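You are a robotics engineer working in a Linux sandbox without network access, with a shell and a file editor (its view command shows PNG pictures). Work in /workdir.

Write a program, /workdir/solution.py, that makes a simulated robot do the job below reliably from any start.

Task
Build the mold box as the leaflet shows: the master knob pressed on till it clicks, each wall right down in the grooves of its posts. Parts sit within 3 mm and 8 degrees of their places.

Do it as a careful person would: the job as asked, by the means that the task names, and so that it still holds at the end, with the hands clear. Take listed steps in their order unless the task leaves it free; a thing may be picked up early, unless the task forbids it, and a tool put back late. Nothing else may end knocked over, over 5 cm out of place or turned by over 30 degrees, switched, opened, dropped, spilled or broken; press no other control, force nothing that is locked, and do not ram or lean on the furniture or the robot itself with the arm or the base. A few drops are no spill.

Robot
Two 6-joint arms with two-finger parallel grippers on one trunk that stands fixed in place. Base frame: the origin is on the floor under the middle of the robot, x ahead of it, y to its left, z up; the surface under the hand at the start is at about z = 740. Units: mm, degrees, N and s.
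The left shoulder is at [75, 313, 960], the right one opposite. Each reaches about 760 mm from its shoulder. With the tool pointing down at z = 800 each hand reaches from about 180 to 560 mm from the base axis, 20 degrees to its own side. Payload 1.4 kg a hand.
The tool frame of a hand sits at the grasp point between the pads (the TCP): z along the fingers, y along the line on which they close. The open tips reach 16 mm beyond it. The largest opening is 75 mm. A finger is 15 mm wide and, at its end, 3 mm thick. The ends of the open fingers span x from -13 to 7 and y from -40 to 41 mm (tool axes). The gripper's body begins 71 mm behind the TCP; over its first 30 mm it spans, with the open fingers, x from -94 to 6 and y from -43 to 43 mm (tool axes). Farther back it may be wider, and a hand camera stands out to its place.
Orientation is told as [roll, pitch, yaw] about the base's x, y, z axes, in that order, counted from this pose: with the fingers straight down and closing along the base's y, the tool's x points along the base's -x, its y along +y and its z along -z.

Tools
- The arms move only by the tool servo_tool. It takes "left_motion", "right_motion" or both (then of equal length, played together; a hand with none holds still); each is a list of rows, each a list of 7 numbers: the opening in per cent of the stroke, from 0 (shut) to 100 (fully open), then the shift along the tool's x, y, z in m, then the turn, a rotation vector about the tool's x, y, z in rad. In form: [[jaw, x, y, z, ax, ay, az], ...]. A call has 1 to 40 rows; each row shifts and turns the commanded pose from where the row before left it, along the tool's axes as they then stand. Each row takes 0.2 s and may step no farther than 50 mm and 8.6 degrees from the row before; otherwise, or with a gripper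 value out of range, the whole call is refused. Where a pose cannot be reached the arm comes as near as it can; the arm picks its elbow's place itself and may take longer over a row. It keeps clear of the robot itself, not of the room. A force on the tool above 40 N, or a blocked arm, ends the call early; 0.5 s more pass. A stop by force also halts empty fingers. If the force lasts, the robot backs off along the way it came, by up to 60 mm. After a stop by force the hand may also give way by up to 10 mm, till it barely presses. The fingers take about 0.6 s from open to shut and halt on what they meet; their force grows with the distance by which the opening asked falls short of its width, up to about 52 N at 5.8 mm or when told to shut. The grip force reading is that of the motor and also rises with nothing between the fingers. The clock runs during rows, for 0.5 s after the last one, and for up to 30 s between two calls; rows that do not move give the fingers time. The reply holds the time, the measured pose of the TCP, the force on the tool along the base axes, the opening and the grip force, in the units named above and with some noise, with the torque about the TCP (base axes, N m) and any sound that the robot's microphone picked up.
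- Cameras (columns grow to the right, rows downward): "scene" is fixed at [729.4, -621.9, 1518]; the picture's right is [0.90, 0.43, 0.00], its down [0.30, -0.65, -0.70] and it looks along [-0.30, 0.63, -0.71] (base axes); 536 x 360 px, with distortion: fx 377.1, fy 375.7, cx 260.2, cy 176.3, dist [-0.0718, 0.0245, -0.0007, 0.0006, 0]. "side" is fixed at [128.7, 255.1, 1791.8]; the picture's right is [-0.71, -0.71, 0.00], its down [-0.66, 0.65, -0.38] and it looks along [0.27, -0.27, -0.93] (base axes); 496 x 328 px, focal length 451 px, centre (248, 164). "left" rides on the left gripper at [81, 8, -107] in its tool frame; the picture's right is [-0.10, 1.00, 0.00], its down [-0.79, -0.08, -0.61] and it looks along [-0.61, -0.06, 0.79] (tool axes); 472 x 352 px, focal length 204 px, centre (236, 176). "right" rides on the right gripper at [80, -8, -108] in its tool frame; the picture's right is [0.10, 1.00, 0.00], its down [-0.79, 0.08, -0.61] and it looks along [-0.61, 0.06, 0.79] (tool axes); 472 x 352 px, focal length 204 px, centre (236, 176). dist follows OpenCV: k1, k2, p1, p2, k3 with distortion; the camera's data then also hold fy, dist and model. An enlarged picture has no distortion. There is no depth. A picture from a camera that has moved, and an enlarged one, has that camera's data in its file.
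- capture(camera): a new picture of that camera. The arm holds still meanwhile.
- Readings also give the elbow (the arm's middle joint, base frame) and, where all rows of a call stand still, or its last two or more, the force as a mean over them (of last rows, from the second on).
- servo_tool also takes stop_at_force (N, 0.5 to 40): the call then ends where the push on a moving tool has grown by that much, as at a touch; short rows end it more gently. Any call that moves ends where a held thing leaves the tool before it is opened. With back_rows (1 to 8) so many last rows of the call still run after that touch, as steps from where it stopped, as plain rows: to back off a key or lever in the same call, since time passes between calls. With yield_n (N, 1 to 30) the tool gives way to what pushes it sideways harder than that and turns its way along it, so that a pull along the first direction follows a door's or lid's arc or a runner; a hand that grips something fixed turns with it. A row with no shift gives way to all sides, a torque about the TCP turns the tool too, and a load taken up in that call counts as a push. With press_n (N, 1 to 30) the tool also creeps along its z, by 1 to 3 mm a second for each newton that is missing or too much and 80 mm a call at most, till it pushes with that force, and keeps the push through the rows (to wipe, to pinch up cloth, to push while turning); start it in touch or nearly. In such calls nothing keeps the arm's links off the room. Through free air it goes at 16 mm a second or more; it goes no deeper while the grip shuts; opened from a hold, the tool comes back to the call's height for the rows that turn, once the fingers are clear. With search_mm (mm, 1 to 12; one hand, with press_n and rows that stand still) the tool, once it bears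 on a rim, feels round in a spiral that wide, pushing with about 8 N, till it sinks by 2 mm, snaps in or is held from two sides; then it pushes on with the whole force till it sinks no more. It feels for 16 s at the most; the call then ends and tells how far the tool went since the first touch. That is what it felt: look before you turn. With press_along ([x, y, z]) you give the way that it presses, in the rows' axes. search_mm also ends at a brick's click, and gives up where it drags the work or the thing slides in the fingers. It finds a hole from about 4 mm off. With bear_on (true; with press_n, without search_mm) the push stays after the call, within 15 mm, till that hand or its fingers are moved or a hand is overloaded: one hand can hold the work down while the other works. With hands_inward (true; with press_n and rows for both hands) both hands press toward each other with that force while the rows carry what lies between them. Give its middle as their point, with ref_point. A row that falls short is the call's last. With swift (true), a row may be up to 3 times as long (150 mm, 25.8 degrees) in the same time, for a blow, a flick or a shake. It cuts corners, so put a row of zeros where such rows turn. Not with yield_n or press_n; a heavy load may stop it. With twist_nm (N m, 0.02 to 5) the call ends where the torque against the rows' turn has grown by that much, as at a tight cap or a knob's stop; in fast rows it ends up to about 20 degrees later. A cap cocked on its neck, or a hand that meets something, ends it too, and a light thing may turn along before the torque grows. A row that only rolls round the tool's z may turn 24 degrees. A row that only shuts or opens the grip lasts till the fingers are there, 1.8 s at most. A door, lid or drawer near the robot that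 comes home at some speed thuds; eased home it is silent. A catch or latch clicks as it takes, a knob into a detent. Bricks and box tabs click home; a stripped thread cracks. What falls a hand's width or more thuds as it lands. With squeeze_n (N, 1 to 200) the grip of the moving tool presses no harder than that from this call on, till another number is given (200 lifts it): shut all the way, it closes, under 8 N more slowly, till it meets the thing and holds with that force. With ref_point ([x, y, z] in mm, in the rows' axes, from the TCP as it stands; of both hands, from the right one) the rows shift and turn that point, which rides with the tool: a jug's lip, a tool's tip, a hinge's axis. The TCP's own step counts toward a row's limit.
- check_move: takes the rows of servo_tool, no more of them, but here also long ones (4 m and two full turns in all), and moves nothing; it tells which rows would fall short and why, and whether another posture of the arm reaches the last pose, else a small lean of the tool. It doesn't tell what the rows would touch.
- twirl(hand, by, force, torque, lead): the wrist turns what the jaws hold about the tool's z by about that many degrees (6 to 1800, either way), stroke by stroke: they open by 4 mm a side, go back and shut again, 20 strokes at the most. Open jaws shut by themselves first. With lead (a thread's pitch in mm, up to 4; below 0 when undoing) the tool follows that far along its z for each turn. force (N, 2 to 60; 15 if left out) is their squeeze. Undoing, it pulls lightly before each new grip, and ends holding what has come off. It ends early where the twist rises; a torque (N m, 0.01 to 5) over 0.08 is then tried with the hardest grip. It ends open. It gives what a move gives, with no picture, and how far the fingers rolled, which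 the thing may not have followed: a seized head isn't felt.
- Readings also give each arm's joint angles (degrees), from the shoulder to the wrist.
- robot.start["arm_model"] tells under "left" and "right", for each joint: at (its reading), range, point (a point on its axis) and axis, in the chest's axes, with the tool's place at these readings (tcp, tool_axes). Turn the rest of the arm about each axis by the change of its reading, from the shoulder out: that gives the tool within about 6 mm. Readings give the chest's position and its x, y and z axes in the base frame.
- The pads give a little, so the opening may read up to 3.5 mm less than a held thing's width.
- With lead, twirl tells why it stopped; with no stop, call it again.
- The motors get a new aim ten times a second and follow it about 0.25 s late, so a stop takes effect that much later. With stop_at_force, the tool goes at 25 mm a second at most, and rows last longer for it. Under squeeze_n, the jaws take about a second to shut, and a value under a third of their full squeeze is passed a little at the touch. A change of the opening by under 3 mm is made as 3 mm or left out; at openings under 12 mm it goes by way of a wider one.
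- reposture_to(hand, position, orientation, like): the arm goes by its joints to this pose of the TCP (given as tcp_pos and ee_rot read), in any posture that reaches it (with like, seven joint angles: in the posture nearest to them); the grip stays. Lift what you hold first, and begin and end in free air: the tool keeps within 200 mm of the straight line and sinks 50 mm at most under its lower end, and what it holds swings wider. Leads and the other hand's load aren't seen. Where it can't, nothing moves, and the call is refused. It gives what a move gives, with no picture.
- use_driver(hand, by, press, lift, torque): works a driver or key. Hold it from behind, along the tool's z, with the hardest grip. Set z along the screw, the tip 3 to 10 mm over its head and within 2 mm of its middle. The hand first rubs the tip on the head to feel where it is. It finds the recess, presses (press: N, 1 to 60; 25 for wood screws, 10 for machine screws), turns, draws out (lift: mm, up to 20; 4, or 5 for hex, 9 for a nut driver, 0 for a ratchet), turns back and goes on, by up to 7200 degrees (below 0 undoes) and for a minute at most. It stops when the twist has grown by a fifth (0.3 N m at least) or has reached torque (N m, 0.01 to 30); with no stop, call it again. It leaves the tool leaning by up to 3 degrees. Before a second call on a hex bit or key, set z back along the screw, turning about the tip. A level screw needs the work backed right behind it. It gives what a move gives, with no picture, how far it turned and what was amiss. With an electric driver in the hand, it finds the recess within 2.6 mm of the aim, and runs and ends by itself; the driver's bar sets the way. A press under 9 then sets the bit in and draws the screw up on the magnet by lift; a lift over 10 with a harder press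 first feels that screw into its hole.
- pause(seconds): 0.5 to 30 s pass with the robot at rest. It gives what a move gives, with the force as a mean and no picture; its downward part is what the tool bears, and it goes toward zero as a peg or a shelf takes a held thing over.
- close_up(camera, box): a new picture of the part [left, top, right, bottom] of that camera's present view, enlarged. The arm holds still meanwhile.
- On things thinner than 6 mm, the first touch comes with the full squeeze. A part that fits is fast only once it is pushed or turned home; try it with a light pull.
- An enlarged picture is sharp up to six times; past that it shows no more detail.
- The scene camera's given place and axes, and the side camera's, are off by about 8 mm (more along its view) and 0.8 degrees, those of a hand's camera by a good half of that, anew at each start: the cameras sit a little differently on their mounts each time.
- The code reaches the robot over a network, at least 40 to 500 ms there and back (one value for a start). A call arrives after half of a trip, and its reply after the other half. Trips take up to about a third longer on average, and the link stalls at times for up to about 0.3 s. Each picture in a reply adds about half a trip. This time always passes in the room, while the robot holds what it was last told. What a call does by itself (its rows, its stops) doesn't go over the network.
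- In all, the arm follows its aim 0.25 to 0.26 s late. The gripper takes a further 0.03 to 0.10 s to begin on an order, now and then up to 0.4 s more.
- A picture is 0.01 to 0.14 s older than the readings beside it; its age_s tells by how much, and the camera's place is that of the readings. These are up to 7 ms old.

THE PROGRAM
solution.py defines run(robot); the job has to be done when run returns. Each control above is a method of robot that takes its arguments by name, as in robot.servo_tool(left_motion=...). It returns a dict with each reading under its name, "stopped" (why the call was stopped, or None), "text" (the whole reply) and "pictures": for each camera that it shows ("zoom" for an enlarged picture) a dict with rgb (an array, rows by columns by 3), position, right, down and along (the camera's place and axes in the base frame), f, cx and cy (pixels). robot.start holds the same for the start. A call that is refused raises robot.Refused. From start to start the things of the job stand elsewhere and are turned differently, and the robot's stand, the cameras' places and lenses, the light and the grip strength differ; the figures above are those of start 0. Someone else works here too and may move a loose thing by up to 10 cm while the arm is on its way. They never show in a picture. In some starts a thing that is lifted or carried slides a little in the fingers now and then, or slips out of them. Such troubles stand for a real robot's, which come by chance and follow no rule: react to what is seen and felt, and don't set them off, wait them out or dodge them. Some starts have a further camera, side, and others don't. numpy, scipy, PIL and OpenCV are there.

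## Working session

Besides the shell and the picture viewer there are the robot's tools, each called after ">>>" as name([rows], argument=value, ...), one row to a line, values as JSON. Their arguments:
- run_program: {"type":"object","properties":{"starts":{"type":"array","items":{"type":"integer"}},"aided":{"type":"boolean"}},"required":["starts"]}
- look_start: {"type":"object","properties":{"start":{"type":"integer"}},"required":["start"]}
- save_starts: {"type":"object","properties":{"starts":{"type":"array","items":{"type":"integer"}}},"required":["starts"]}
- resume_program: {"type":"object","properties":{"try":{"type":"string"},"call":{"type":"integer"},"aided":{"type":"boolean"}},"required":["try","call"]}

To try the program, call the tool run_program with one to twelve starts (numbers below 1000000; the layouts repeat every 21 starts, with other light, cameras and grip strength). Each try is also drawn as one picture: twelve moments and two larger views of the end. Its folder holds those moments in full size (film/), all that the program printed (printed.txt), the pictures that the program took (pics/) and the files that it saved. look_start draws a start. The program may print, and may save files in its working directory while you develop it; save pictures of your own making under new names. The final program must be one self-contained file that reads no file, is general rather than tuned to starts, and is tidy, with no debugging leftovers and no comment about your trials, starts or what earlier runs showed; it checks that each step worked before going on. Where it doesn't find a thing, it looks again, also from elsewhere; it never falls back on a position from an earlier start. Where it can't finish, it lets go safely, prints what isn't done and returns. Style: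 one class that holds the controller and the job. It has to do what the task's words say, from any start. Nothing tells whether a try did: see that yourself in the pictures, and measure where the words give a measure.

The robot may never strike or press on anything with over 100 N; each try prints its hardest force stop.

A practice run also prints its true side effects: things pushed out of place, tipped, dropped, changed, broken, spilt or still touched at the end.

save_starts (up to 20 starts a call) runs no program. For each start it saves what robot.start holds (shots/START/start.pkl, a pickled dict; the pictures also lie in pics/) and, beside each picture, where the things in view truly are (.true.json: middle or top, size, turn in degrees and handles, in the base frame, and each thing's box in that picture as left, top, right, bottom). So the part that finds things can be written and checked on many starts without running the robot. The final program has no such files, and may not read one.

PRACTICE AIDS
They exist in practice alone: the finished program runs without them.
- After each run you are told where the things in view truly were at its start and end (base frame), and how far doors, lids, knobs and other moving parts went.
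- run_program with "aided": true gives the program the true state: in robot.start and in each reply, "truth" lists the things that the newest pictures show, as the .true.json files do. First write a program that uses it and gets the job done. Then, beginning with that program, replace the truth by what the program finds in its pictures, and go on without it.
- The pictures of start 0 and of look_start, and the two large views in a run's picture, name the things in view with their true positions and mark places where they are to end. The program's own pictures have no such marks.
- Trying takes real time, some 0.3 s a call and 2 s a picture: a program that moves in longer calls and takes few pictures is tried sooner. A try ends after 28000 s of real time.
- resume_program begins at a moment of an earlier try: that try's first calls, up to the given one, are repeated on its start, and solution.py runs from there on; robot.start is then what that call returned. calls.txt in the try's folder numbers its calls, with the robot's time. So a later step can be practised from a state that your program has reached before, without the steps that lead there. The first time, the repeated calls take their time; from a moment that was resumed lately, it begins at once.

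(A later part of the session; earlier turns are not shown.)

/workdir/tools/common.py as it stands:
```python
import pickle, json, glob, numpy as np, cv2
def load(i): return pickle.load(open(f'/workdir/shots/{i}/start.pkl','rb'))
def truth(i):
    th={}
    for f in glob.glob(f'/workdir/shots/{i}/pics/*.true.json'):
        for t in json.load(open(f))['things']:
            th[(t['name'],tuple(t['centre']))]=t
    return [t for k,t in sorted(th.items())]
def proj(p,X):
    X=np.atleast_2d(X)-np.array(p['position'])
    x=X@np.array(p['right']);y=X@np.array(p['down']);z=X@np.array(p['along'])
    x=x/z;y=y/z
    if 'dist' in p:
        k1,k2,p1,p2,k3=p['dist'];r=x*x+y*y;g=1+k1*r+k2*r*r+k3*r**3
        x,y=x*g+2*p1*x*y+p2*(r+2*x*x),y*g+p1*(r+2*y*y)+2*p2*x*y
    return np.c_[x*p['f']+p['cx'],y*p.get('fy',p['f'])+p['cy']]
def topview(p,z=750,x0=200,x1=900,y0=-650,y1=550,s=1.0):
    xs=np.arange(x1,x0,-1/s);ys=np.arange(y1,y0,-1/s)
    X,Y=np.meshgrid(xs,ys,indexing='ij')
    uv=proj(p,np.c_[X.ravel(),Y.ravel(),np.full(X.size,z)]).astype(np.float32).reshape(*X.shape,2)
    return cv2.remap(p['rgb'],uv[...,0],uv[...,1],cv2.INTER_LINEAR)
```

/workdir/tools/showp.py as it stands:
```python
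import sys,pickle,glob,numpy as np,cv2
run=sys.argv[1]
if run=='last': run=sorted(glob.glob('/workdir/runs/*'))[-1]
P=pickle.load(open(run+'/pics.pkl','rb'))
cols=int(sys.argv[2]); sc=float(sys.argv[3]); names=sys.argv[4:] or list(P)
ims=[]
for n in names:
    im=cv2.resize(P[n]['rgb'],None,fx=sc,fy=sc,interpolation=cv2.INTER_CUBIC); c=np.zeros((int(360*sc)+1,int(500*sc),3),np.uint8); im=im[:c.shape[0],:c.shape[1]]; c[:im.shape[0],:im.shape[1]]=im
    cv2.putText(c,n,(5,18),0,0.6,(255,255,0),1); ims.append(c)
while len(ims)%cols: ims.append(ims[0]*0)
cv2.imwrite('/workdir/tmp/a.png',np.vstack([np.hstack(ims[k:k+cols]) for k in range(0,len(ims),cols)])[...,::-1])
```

```bash
cd /workdir; python3 tools/showp.py last 3 1.3; head -c 900 $(ls -d runs/* | tail -1)/printed.txt; python3 - <<'EOF'
import sys; sys.path.insert(0,'tools')
from common import *
print([(i,t) for i in range(40) for t in truth(i) if 'leaf' in t['name']][:3]); print(set((t['name'],tuple(t['size'])) for i in range(40) for t in truth(i)))
EOF
```

```text
[{'name': 'leaflet', 'centre': [793.0, 172.0, 873.0], 'size': [420.0, 193.0, 265.0], 'yaw': -91.0, 'tilt': 0, 'foot_top_z': [740.0, 1005.0]}]
 r t 23.5 cmd [ 600. -420.  850.] err [ 33.7 199.6  37.4] [-14.39   7.47  58.52] q [6.5, 68.1, 0.0, 21.0, 67.9, 73.4, -52.0] F [0.6, 0.0, -1.4] w 0.0  
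 r t 24.7 cmd [ 600. -420.  770.] err [ 38.8 176.1  43.5] [-14.57   6.98  58.23] q [4.0, 65.1, 0.0, 44.0, 48.0, 72.5, -54.2] F [-5.6, -0.1, 1.4] w 0.0  
 r t 26.1 cmd [ 600. -420.  760.] err [ 38.2 173.2  43.5] [-14.55   7.12  58.19] q [3.7, 65.4, 0.0, 45.6, 46.3, 72.4, -54.4] F [0.6, 0.6, 1.7] w 0.0  
    [1.87, 0.7, 1.29]
 r t 27.4 cmd [ 600. -420.  755.] err [ 38.4 172.5  43.7] [-14.47   7.18  58.15] q [3.6, 65.8, 0.0, 45.9, 45.7, 72.4, -54.5] F [0.8, -0.1, 0.7] w 0.0  
    [2.85, 0.43, 1.25]
 r t 28.8 cmd [ 600. -420.  750.] err [ 37.5 171.5  43.5] [-14.45   7.32  58.21] q [3.5, 65.9, 0.0, 46.9,[]
{('master knob', (42.0, 42.0, 30.0)), ('long mold wall', (90.0, 4.0, 50.0)), ('short mold wall', (66.0, 4.0, 50.0)), ('corner post', (22.0, 22.0, 50.0)), ('wall holder', (112.0, 164.0, 16.0))}
```

View /workdir/tmp/a.png

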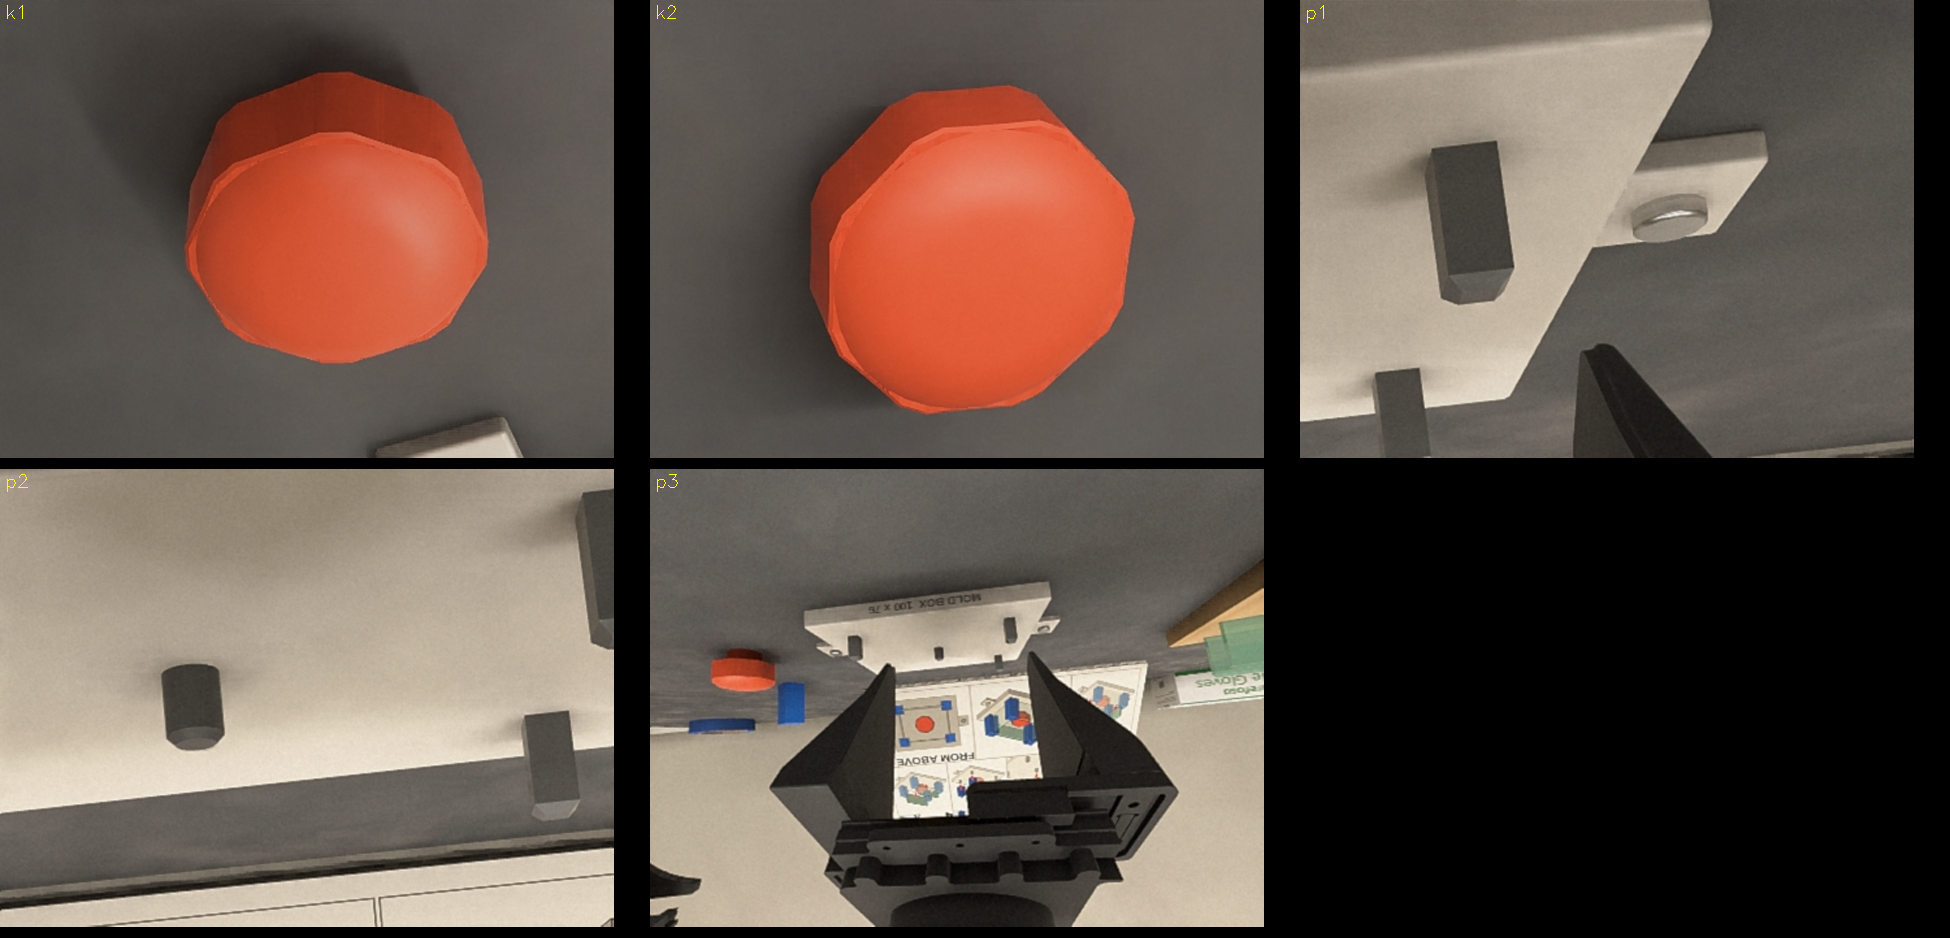

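```bash
cd /workdir && ls -la . src tools exp runs | head -120 && cat src/a_geom.py
```

```text
.:
total 44
drwxr-xr-x 10 agent agent 4096 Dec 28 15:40 .
drwxr-xr-x 22 root  root  4096 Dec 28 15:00 ..
drwxr-xr-x  2 agent agent 4096 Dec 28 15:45 exp
drwxr-xr-x  2 agent agent 4096 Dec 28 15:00 pics
drwxr-xr-x 11 agent agent 4096 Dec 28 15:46 runs
drwxr-xr-x 42 agent agent 4096 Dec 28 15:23 shots
-rw-r--r--  1 agent agent 3898 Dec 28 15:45 solution.py
drwxr-xr-x  2 agent agent 4096 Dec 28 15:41 src
drwxr-xr-x  3 agent agent 4096 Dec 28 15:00 start0
drwxr-xr-x  2 agent agent 4096 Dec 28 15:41 tmp
drwxr-xr-x  2 agent agent 4096 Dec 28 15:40 tools

exp:
total 52
drwxr-xr-x  2 agent agent 4096 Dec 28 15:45 .
drwxr-xr-x 10 agent agent 4096 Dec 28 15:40 ..
-rw-r--r--  1 agent agent 2810 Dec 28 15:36 base.py
-rw-r--r--  1 agent agent  347 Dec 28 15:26 e1.py
-rw-r--r--  1 agent agent 1176 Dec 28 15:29 e2.py
-rw-r--r--  1 agent agent 1447 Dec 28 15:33 e3.py
-rw-r--r--  1 agent agent 2214 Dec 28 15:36 e4.py
-rw-r--r--  1 agent agent 1088 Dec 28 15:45 e5.py
-rw-r--r--  1 agent agent 3078 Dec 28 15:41 m1.py
-rw-r--r--  1 agent agent 1872 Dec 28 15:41 m2.py
-rw-r--r--  1 agent agent 1349 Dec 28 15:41 m3.py
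-rw-r--r--  1 agent agent 1973 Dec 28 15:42 m4.py
-rw-r--r--  1 agent agent 3149 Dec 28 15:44 m5.py

runs:
total 44
drwxr-xr-x 11 agent agent 4096 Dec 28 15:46 .
drwxr-xr-x 10 agent agent 4096 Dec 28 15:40 ..
drwxr-xr-x  4 agent agent 4096 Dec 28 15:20 002_start0
drwxr-xr-x  4 agent agent 4096 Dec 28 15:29 004_start0
drwxr-xr-x  4 agent agent 4096 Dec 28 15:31 005_start0
drwxr-xr-x  4 agent agent 4096 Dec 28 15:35 006_start0
drwxr-xr-x  4 agent agent 4096 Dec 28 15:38 007_start0
drwxr-xr-x  4 agent agent 4096 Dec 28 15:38 007_start14
drwxr-xr-x  4 agent agent 4096 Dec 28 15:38 007_start4
drwxr-xr-x  4 agent agent 4096 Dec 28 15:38 007_start9
drwxr-xr-x  4 agent agent 4096 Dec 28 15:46 008_start6

src:
total 24
drwxr-xr-x  2 agent agent 4096 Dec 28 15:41 .
drwxr-xr-x 10 agent agent 4096 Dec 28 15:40 ..
-rw-r--r--  1 agent agent 5768 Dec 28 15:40 a_geom.py
-rw-r--r--  1 agent agent 8083 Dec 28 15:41 c_vision.py

tools:
total 28
drwxr-xr-x  2 agent agent 4096 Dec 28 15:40 .
drwxr-xr-x 10 agent agent 4096 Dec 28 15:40 ..
-rw-r--r--  1 agent agent 1039 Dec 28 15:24 common.py
-rw-r--r--  1 agent agent 1408 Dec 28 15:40 dev.py
-rw-r--r--  1 agent agent 1442 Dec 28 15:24 kin0.py
-rw-r--r--  1 agent agent  659 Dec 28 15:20 mont.py
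-rw-r--r--  1 agent agent  671 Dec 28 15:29 showp.py
from collections import namedtuple
from itertools import permutations, product
from types import SimpleNamespace

import cv2
import numpy as np
from scipy.spatial import ConvexHull
from scipy.spatial.transform import Rotation

# ---------------------------------------------------------------------------
# Rigid motions. A pose is a 4 x 4 matrix; lengths are in mm.
# ---------------------------------------------------------------------------

UP = np.array([0.0, 0.0, 1.0])
TOOL_DOWN = np.diag([-1.0, 1.0, -1.0])


def rotation(vector):
    return cv2.Rodrigues(np.asarray(vector, float))[0]


def rotation_vector(matrix):
    return Rotation.from_matrix(matrix).as_rotvec()


def pose_of(position=(0, 0, 0), matrix=None):
    pose = np.eye(4)
    pose[:3, 3] = position
    if matrix is not None:
        pose[:3, :3] = matrix
    return pose


def upright(position, yaw=0.0):
    return pose_of(position, rotation(UP * np.radians(yaw)))


def inverse(pose):
    return pose_of(-pose[:3, :3].T @ pose[:3, 3], pose[:3, :3].T)


def apply(pose, points):
    return np.asarray(points, float) @ pose[:3, :3].T + pose[:3, 3]


def shifted(pose, shift):
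    return pose_of(pose[:3, 3] + shift, pose[:3, :3])


def nudged(pose, step):
    """The pose shifted by step[:3] and turned about its own origin by step[3:]."""
    return pose_of(pose[:3, 3] + step[:3], rotation(step[3:]) @ pose[:3, :3])


def difference(pose, origin):
    """The step that nudges origin into pose."""
    turn = rotation_vector(pose[:3, :3] @ origin[:3, :3].T)
    return np.r_[pose[:3, 3] - origin[:3, 3], turn]


def gap(pose, other):
    """How far two poses are apart, in mm and in degrees."""
    step = difference(pose, other)
    return np.linalg.norm(step[:3]), np.degrees(np.linalg.norm(step[3:]))


def yaw_of(pose):
    return np.degrees(np.arctan2(pose[1, 0], pose[0, 0]))


def lean_of(pose):
    return np.degrees(np.arccos(np.clip(pose[2, 2], -1, 1)))


def wrapped(angle, period=360.0):
    return (angle + period / 2) % period - period / 2


def tool_axes(yaw, tilt):
    """Fingers down, turned by yaw, and with their tips swung forward by tilt."""
    return rotation(UP * np.radians(yaw)) @ rotation([0, -np.radians(tilt), 0]) @ TOOL_DOWN


def spread(mm, degrees):
    """Standard deviations of a pose, each given as one number or as three."""
    return np.r_[np.broadcast_to(mm, 3), np.radians(np.broadcast_to(degrees, 3))].astype(float)


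# ---------------------------------------------------------------------------
# Shapes. An edge is its two ends and the normals of its two faces; a solid is
# a convex body given by its planes.
# ---------------------------------------------------------------------------

Shape = namedtuple("Shape", "edges solids")
PLANES = 14


def solid(points):
    planes = np.unique(np.round(ConvexHull(points).equations, 4), axis=0)
    return np.vstack([planes, np.tile([0, 0, 0, -1e3], (PLANES - len(planes), 1))])[None]


def rectangle(x0, x1, y0, y1):
    return np.array([[x0, y0], [x1, y0], [x1, y1], [x0, y1]], float)


def square(half):
    return rectangle(-half, half, -half, half)


def circle(radius, count):
    angles = (np.arange(count) + 0.5) * 2 * np.pi / count
    return radius * np.c_[np.cos(angles), np.sin(angles)]


def ring(outline, z):
    return np.c_[outline, np.full(len(outline), float(z))]


def loft_edges(rings):
    """The edges of a body skinned over rings that run anticlockwise, bottom first."""
    rings = np.array(rings)
    ahead = np.roll(rings, -1, axis=1)
    sides = np.cross(ahead[:-1] - rings[:-1], rings[1:] - rings[:-1])
    sides /= np.linalg.norm(sides, axis=2, keepdims=True)
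    cap = np.broadcast_to(UP, sides[:1].shape)
    faces = np.concatenate([-cap, sides, cap])
    level = np.stack([rings, ahead, faces[:-1], faces[1:]], axis=2)
    rising = np.stack([rings[:-1], rings[1:], sides, np.roll(sides, 1, axis=1)], axis=2)
    return np.concatenate([level.reshape(-1, 4, 3), rising.reshape(-1, 4, 3)])


def loft(*rings):
    return Shape(loft_edges(rings), solid(np.vstack(rings)))


def box(x0, x1, y0, y1, z0, z1):
    outline = rectangle(x0, x1, y0, y1)
    return loft(ring(outline, z0), ring(outline, z1))


def lathe(*profile):
    """A round body from (radius, z) pairs, bottom first."""
    edges = loft_edges([ring(circle(radius, 32), z) for radius, z in profile])
    core = [ring(circle(radius - 0.1, 12), z) for radius, z in (profile[0], profile[-1])]
    return Shape(edges, solid(np.vstack(core)))


def joined(shapes):
    shapes = list(shapes)
    return Shape(np.concatenate([np.zeros((0, 4, 3))] + [s.edges for s in shapes]),
                 np.concatenate([np.zeros((0, PLANES, 4))] + [s.solids for s in shapes]))


def placed(shape, pose):
    edges = shape.edges @ pose[:3, :3].T
    edges[:, :2] += pose[:3, 3]
    normals = shape.solids[..., :3] @ pose[:3, :3].T
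    offsets = shape.solids[..., 3] - normals @ pose[:3, 3]
    return Shape(edges, np.concatenate([normals, offsets[..., None]], axis=2))


def hidden(points, eye, solids):
    """Which of the points lie in or behind one of the solids, seen from eye."""
    covered = np.zeros(len(points), bool)
    for planes in solids:
        start = planes[:, :3] @ eye + planes[:, 3] + 0.05
        rate = (points - eye) @ planes[:, :3].T + 1e-12
        crossing = -start / rate
        enters = np.where(rate < 0, crossing, 0).max(axis=1)
        leaves = np.where(rate > 0, crossing, 1).min(axis=1)
        covered |= np.maximum(enters, 0) < np.minimum(leaves, 1)
    return covered


def clearances(points, solids):
    """For each point, a lower bound on its distance from each solid."""
    return (np.einsum("nj,skj->nsk", points, solids[..., :3]) + solids[..., 3]).max(axis=2)


NOTHING = joined([])
```

```bash
cd /workdir && cat src/c_vision.py && cat tools/dev.py && cat exp/base.py && cat tools/kin0.py
```

```text
# ---------------------------------------------------------------------------
# Pictures: projecting, and fitting a shape's edges to them.
# ---------------------------------------------------------------------------

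View = namedtuple("View", "rgb tones pose f centre")
Fit = namedtuple("Fit", "pose sigma support count")


def camera_pose(picture):
    axes = np.c_[picture["right"], picture["down"], picture["along"]]
    return pose_of(picture["position"], Rotation.from_matrix(axes).as_matrix())


def view_of(picture, pose):
    """An undistorted picture with the camera's pose; tones are smoothed roots of colour."""
    rgb, f = picture["rgb"], picture["f"]
    centre = np.array([picture["cx"], picture["cy"]]) - 0.5
    if "dist" in picture:
        lens = np.array([[f, 0, centre[0]], [0, picture.get("fy", f), centre[1]], [0, 0, 1]])
        ideal = np.array([[f, 0, centre[0]], [0, f, centre[1]], [0, 0, 1]])
        rgb = cv2.undistort(rgb, lens, np.array(picture["dist"], float), None, ideal)
    return View(rgb, cv2.GaussianBlur(rgb.astype(np.float32), (0, 0), 0.7), pose, f, centre)


def project(view, points):
    local = apply(inverse(view.pose), points)
    return view.f * local[..., :2] / np.maximum(local[..., 2:], 1e-3) + view.centre


def on_level(view, pixels, z):
    """Where the rays through the pixels meet the level z."""
    flat = (np.asarray(pixels, float) - view.centre) / view.f
    rays = np.concatenate([flat, np.ones_like(flat[..., :1])], axis=-1) @ view.pose[:3, :3].T
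    eye = view.pose[:3, 3]
    return eye + rays * (z - eye[2]) / np.minimum(rays[..., 2:], -1e-3)


def in_frame(view, pixels, border=0.0):
    size = np.array(view.rgb.shape[1::-1]) - 1
    return ((pixels >= border) & (pixels <= size - border)).all(axis=-1)


def sample(image, pixels):
    flat = pixels.reshape(len(pixels), -1, 2).astype(np.float32)
    values = cv2.remap(image, flat, None, cv2.INTER_LINEAR, borderMode=cv2.BORDER_REPLICATE)
    return values.reshape(pixels.shape[:-1] + image.shape[2:])


def edge_points(view, shape, screens, spacing=5.0):
    """Points on the visible creases and outlines of a shape.

    Returns the points, their pixels, the edges' normals in the picture (on an
    outline they point away from the shape) and which points are on an outline.
    """
    eye = view.pose[:3, 3]
    first, last, one, two = shape.edges.transpose(1, 0, 2)
    front_one, front_two = (np.sum(face * (eye - first), axis=1) > 0 for face in (one, two))
    outline = front_one != front_two
    crease = front_one & front_two & (np.sum(one * two, axis=1) < 0.5)
    ahead = np.minimum((first - eye) @ view.pose[:3, 2], (last - eye) @ view.pose[:3, 2]) > 15
    run = project(view, last) - project(view, first)
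    length = np.linalg.norm(run, axis=1)
    counts = np.clip(np.round(length / spacing), 1, 120).astype(int)
    counts *= (outline | crease) & ahead & (length > 0.7)
    edge = np.repeat(np.arange(len(counts)), counts)
    share = (np.arange(len(edge)) - (np.cumsum(counts) - counts)[edge] + 0.5) / counts[edge]
    points = first[edge] + share[:, None] * (last - first)[edge]
    pixels = project(view, points)
    keep = in_frame(view, pixels, 4)
    keep[keep] = ~hidden(points[keep], eye, np.concatenate([shape.solids, screens.solids]))
    edge, points, pixels = edge[keep], points[keep], pixels[keep]
    normals = run[edge][:, ::-1] * [1, -1] / length[edge, None]
    outward = project(view, points + 0.1 * (one + two)[edge]) - pixels
    normals *= np.where(np.sum(outward * normals, axis=1) < 0, -1, 1)[:, None]
    return points, pixels, normals, outline[edge]


def edge_offsets(view, pixels, normals, span):
    """For each pixel, how far along its normal the likeliest edge lies, and how clear it is."""
    steps = np.arange(-np.ceil(span) - 2, np.ceil(span) + 2.1, 0.5)
    tangents = normals[:, ::-1] * [1, -1]
    line = pixels[:, None] + steps[:, None] * normals[:, None]
    profile = sum(sample(view.tones, line + side * tangents[:, None])
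                  for side in (-2, -1, 0, 1, 2)) / 5
    slope = np.linalg.norm(profile[:, 2:] - profile[:, :-2], axis=2)
    before, here, after = slope[:, :-2], slope[:, 1:-1], slope[:, 2:]
    contrast = here / (profile[:, 2:-2].mean(axis=2) + 25)
    peak = (here >= before) & (here > after) & (contrast > 0.03)
    places = steps[2:-2]
    merit = peak * np.sqrt(np.minimum(contrast, 0.4)) * np.exp(-(places / span) ** 2)
    rows, best = np.arange(len(pixels)), merit.argmax(axis=1)
    a, b, c = before[rows, best], here[rows, best], after[rows, best]
    offsets = places[best] + 0.25 * (a - c) / np.minimum(a - 2 * b + c, -1e-6)
    clear = np.where(merit[rows, best] > 0, np.minimum(contrast[rows, best] / 0.1, 1), 0)
    return np.where(clear > 0, offsets, span), clear


def edge_rates(view, points, normals, origin):
    """How fast each edge point moves along its normal, in pixels, as its shape is nudged."""
    local = apply(inverse(view.pose), points)
    depth = local[:, 2:]
    along = -np.sum(normals * local[:, :2], axis=1, keepdims=True) / depth
    rates = (np.c_[normals, along] * view.f / depth) @ view.pose[:3, :3].T
    return np.c_[rates, np.cross(points - origin, rates)]


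def fit_shape(views, shape, pose, sigma, screens=NOTHING, spans=(8, 5, 3, 2, 1.5), prior=None):
    """The pose at which the shape's edges lie on those in the views.

    sigma tells how far the answer may lie from prior (the first pose, if none
    is given); screens are things that may stand in front of the shape.
    """
    prior = pose if prior is None else prior
    fit = Fit(pose, sigma, 0.0, 0)
    for span in spans:
        rates, offsets, clear = [], [], []
        for view in views:
            points, pixels, normals, _ = edge_points(view, placed(shape, pose), screens)
            if len(points):
                found = edge_offsets(view, pixels, normals, span)
                rates.append(edge_rates(view, points, normals, pose[:3, 3]))
                offsets.append(found[0])
                clear.append(found[1])
        if not rates:
            return Fit(pose, sigma, 0.0, 0)
        rates, offsets, clear = map(np.concatenate, (rates, offsets, clear))
        back, step = difference(prior, pose), np.zeros(6)
        for scale in span * np.array([1.0, 0.7, 0.5, 0.35, 0.3, 0.3]):
            misses = offsets - rates @ step
            weights = clear / (1 + (misses / scale) ** 2) ** 2 / max(1.0, span / 2) ** 2
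            information = (rates.T * weights) @ rates + np.diag(sigma ** -2.0)
            step = np.linalg.solve(information, rates.T @ (weights * offsets) + back / sigma ** 2)
        pose = nudged(pose, step)
        agree = (np.abs(offsets - rates @ step) < 1.0) & (clear > 0)
        fit = Fit(pose, np.sqrt(np.diag(np.linalg.inv(information))), agree.mean(), len(agree))
    return fit


def slide_to_match(view, shape, pose, tint, reach, screens=NOTHING):
    """The pose swung about the camera, by up to reach pixels, onto the outline of a tint.

    Returns it with the mean step in tint across the outline.
    """
    _, pixels, normals, outline = edge_points(view, placed(shape, pose), screens)
    if outline.sum() < 5:
        return pose, 0.0
    stride = max(1.0, reach / 20)
    every = max(1, outline.sum() // 120)
    pixels, normals = pixels[outline][::every], normals[outline][::every]
    soft = cv2.GaussianBlur(tint, (0, 0), stride)
    steps = np.arange(-reach, reach + 0.1, stride)
    shifts = np.stack(np.meshgrid(steps, steps), axis=-1).reshape(-1, 2)
    grid, across = pixels[:, None] + shifts, 1.5 * stride * normals[:, None]
    score = (sample(soft, grid - across) - sample(soft, grid + across)).mean(axis=0)
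    best = np.argmax(score * (1 - 0.25 * np.sum(shifts ** 2, axis=1) / reach ** 2))
    middle = pixels.mean(axis=0) - view.centre
    old, new = (np.r_[at, view.f] / np.linalg.norm(np.r_[at, view.f])
                for at in (middle, middle + shifts[best]))
    swing = pose_of(matrix=rotation(np.cross(old, new)))
    return view.pose @ swing @ inverse(view.pose) @ pose, score[best]
import sys,glob,pickle,json,os
sys.path.insert(0,'/workdir/tools')
def load_src(names):
    g={}
    for n in names: exec(compile(open(n).read(),n,'exec'),g)
    return g
globals().update({k:v for k,v in load_src(sorted(glob.glob('/workdir/src/[a-z]_*.py'))).items() if not k.startswith('__')})
np.set_printoptions(precision=2,suppress=True,linewidth=200)
def overlay(view,shape,screens=NOTHING,s=2,col=(0,255,0),im=None):
    if im is None: im=cv2.resize(view.rgb,None,fx=s,fy=s,interpolation=cv2.INTER_CUBIC)
    _,px,_,_=edge_points(view,shape,screens,spacing=3)
    for u in px: cv2.circle(im,tuple(int(round(v)) for v in (u+0.5)*s-0.5),1 if s>1.5 else 0,col,-1)
    return im
def sheet(ims,cols,out='/workdir/tmp/a.png',labels=None):
    H=max(i.shape[0] for i in ims);W=max(i.shape[1] for i in ims); o=[]
    for k,i in enumerate(ims):
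        c=np.zeros((H,W,3),np.uint8); c[:i.shape[0],:i.shape[1]]=i
        if labels: cv2.putText(c,str(labels[k]),(4,16),0,0.5,(255,255,0),1)
        o.append(c)
    while len(o)%cols: o.append(o[0]*0)
    cv2.imwrite(out,np.vstack([np.hstack(o[k:k+cols]) for k in range(0,len(o),cols)])[...,::-1])
def pics(run): return pickle.load(open(glob.glob(f'/workdir/runs/{run}')[0]+'/pics.pkl','rb'))
def V(p): return view_of(p,camera_pose(p))
def readpose(r,h): return pose_of(r[h+'_tcp_pos'],Rotation.from_euler('xyz',r[h+'_ee_rot'],degrees=True).as_matrix()@TOOL_DOWN)
import numpy as np, pickle
from scipy.spatial.transform import Rotation as Rot
np.set_printoptions(precision=2,suppress=True,linewidth=200)
DOWN=np.diag([-1.,1,-1])
def rv(v): return Rot.from_rotvec(v).as_matrix()
def lg(R): return Rot.from_matrix(R).as_rotvec()
def ori(yaw,tilt): return rv([0,0,np.radians(yaw)])@rv([0,-np.radians(tilt),0])@DOWN
class B:
    verbose=False
    def __init__(s,robot):
        s.robot=robot; s.r=robot.start; s.log=[]
        s.cmd={h:s.pose(h) for h in('left','right')}; s.jaw={'left':100,'right':100}
    def pose(s,h):
        return np.array(s.r[h+'_tcp_pos']), Rot.from_euler('xyz',s.r[h+'_ee_rot'],degrees=True).as_matrix()@DOWN
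    def go(s,h,p,R=None,jaw=None,step=30,still=0,tag='',**kw):
        p0,R0=s.cmd[h]; p=np.array(p,float); R=R0 if R is None else R
        if jaw is not None: s.jaw[h]=jaw
        w=lg(R0.T@R); n=int(max(1,np.ceil(np.linalg.norm(p-p0)/step),np.ceil(np.degrees(np.linalg.norm(w))/7)))
        rows=[[s.jaw[h],*((R0@rv(w*i/n)).T@(p-p0)/n/1000),*(w/n)] for i in range(n)]+[[s.jaw[h],0,0,0,0,0,0]]*still
        s.r=s.robot.servo_tool(**{h+'_motion':[[float(v) for v in r] for r in rows]},**kw)
        s.cmd[h]=(p,R); s.note(h,tag)
    def note(s,h,tag):
        pm,Rm=s.pose(h); p,R=s.cmd[h]
        s.log.append(dict(h=h,tag=tag,cmd=(p,R),r={k:v for k,v in s.r.items() if k!='pictures'}))
        if s.verbose: print(tag,h[0],'t',s.r['time'],'cmd',p,'err',pm-p,np.degrees(lg(Rm@R.T)),'q',s.r[h+'_joint angles'],'F',s.r[h+'_contact_force'],'w',s.r[h+'_gripper_width'],s.r['stopped'] or '',list(s.r.get('pictures',{})) or '')
    def save(s): pickle.dump(s.log,open('log.pkl','wb'))
    def cap(s,cam,name):
        r=s.robot.capture(camera=cam); p=r['pictures'][cam]; s.pics[name]=dict(p,r={k:v for k,v in r.items() if k!='pictures'}); return p
    def zoom(s,cam,X,mm,name):
        p=s.last[cam] if cam in('scene','side') else s.camof(cam)
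        d=np.array(X)-p['position']; z=d@p['along']; u=d@p['right']/z*p['f']+p['cx']; v=d@p['down']/z*p['f']+p['cy']
        H,W=s.last[cam]['rgb'].shape[:2]; w=max(W/6,mm/z*p['f'])/2; hh=w*H/W
        u=np.clip(u,w,W-w); v=np.clip(v,hh,H-hh)
        r=s.robot.close_up(camera=cam,box=[float(u-w),float(v-hh),float(u+w),float(v+hh)]); p=r['pictures']['zoom']; s.pics[name]=dict(p,r={k:v for k,v in r.items() if k!='pictures'}); return p
    def camof(s,h):
        p,R=s.pose(h); c=s.mount[h]
        return dict(s.last[h],position=p+R@c[0],right=R@c[1],down=R@c[2],along=R@c[3])
    def init(s):
        s.pics={}; s.last=dict(s.robot.start['pictures']); s.mount={}
        for h in('left','right'):
            p,R=s.pose(h); c=s.last[h]; s.mount[h]=[R.T@(c['position']-p)]+[R.T@c[k] for k in('right','down','along')]
        return s
    def savepics(s): pickle.dump(s.pics,open('pics.pkl','wb'))
import numpy as np
from scipy.spatial.transform import Rotation as Rot
def rv(v): 
    return Rot.from_rotvec(v).as_matrix()
class Arm:
    def __init__(s,m,chest):
        k=[i for i in range(7) if np.linalg.norm(m['axis'][i])>0.5]
        s.k=k
        s.at=np.radians(np.array(m['at'])[k]); s.rng=np.radians(np.array(m['range'])[k])
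        s.pt=np.array(m['point'])[k]+chest; s.ax=np.array(m['axis'])[k]; s.ax/=np.linalg.norm(s.ax,axis=1)[:,None]
        s.tcp=np.array(m['tcp'])+chest; s.R=np.array(m['tool_axes']).T
    def fk(s,q):
        R=np.eye(3);t=np.zeros(3);P=[];A=[]
        for i in range(6):
            P.append(R@s.pt[i]+t);A.append(R@s.ax[i])
            r=rv(s.ax[i]*(q[i]-s.at[i]))
            t=t+R@(s.pt[i]-r@s.pt[i]);R=R@r
        p=R@s.tcp+t
        A=np.array(A);P=np.array(P)
        J=np.vstack([np.cross(A,p-P).T,A.T])
        return p,R@s.R,J,P
    def ik(s,p,R,q=None):
        q=np.array(s.at if q is None else q)
        for it in range(60):
            p0,R0,J,_=s.fk(q)
            e=np.r_[p-p0,200*Rot.from_matrix(R@R0.T).as_rotvec()]
            if np.linalg.norm(e)<0.05: return q,0
            J[3:]*=200
            d=np.linalg.solve(J.T@J+25*np.eye(6),J.T@e)
            d*=min(1,0.4/np.abs(d).max())
            q=np.clip(q+d,s.rng[:,0],s.rng[:,1])
        return q,np.linalg.norm(e)
DOWN=np.diag([-1.,1,-1])
def ori(yaw,tilt):
    return rv([0,0,np.radians(yaw)])@rv([0,-np.radians(tilt),0])@DOWN
```

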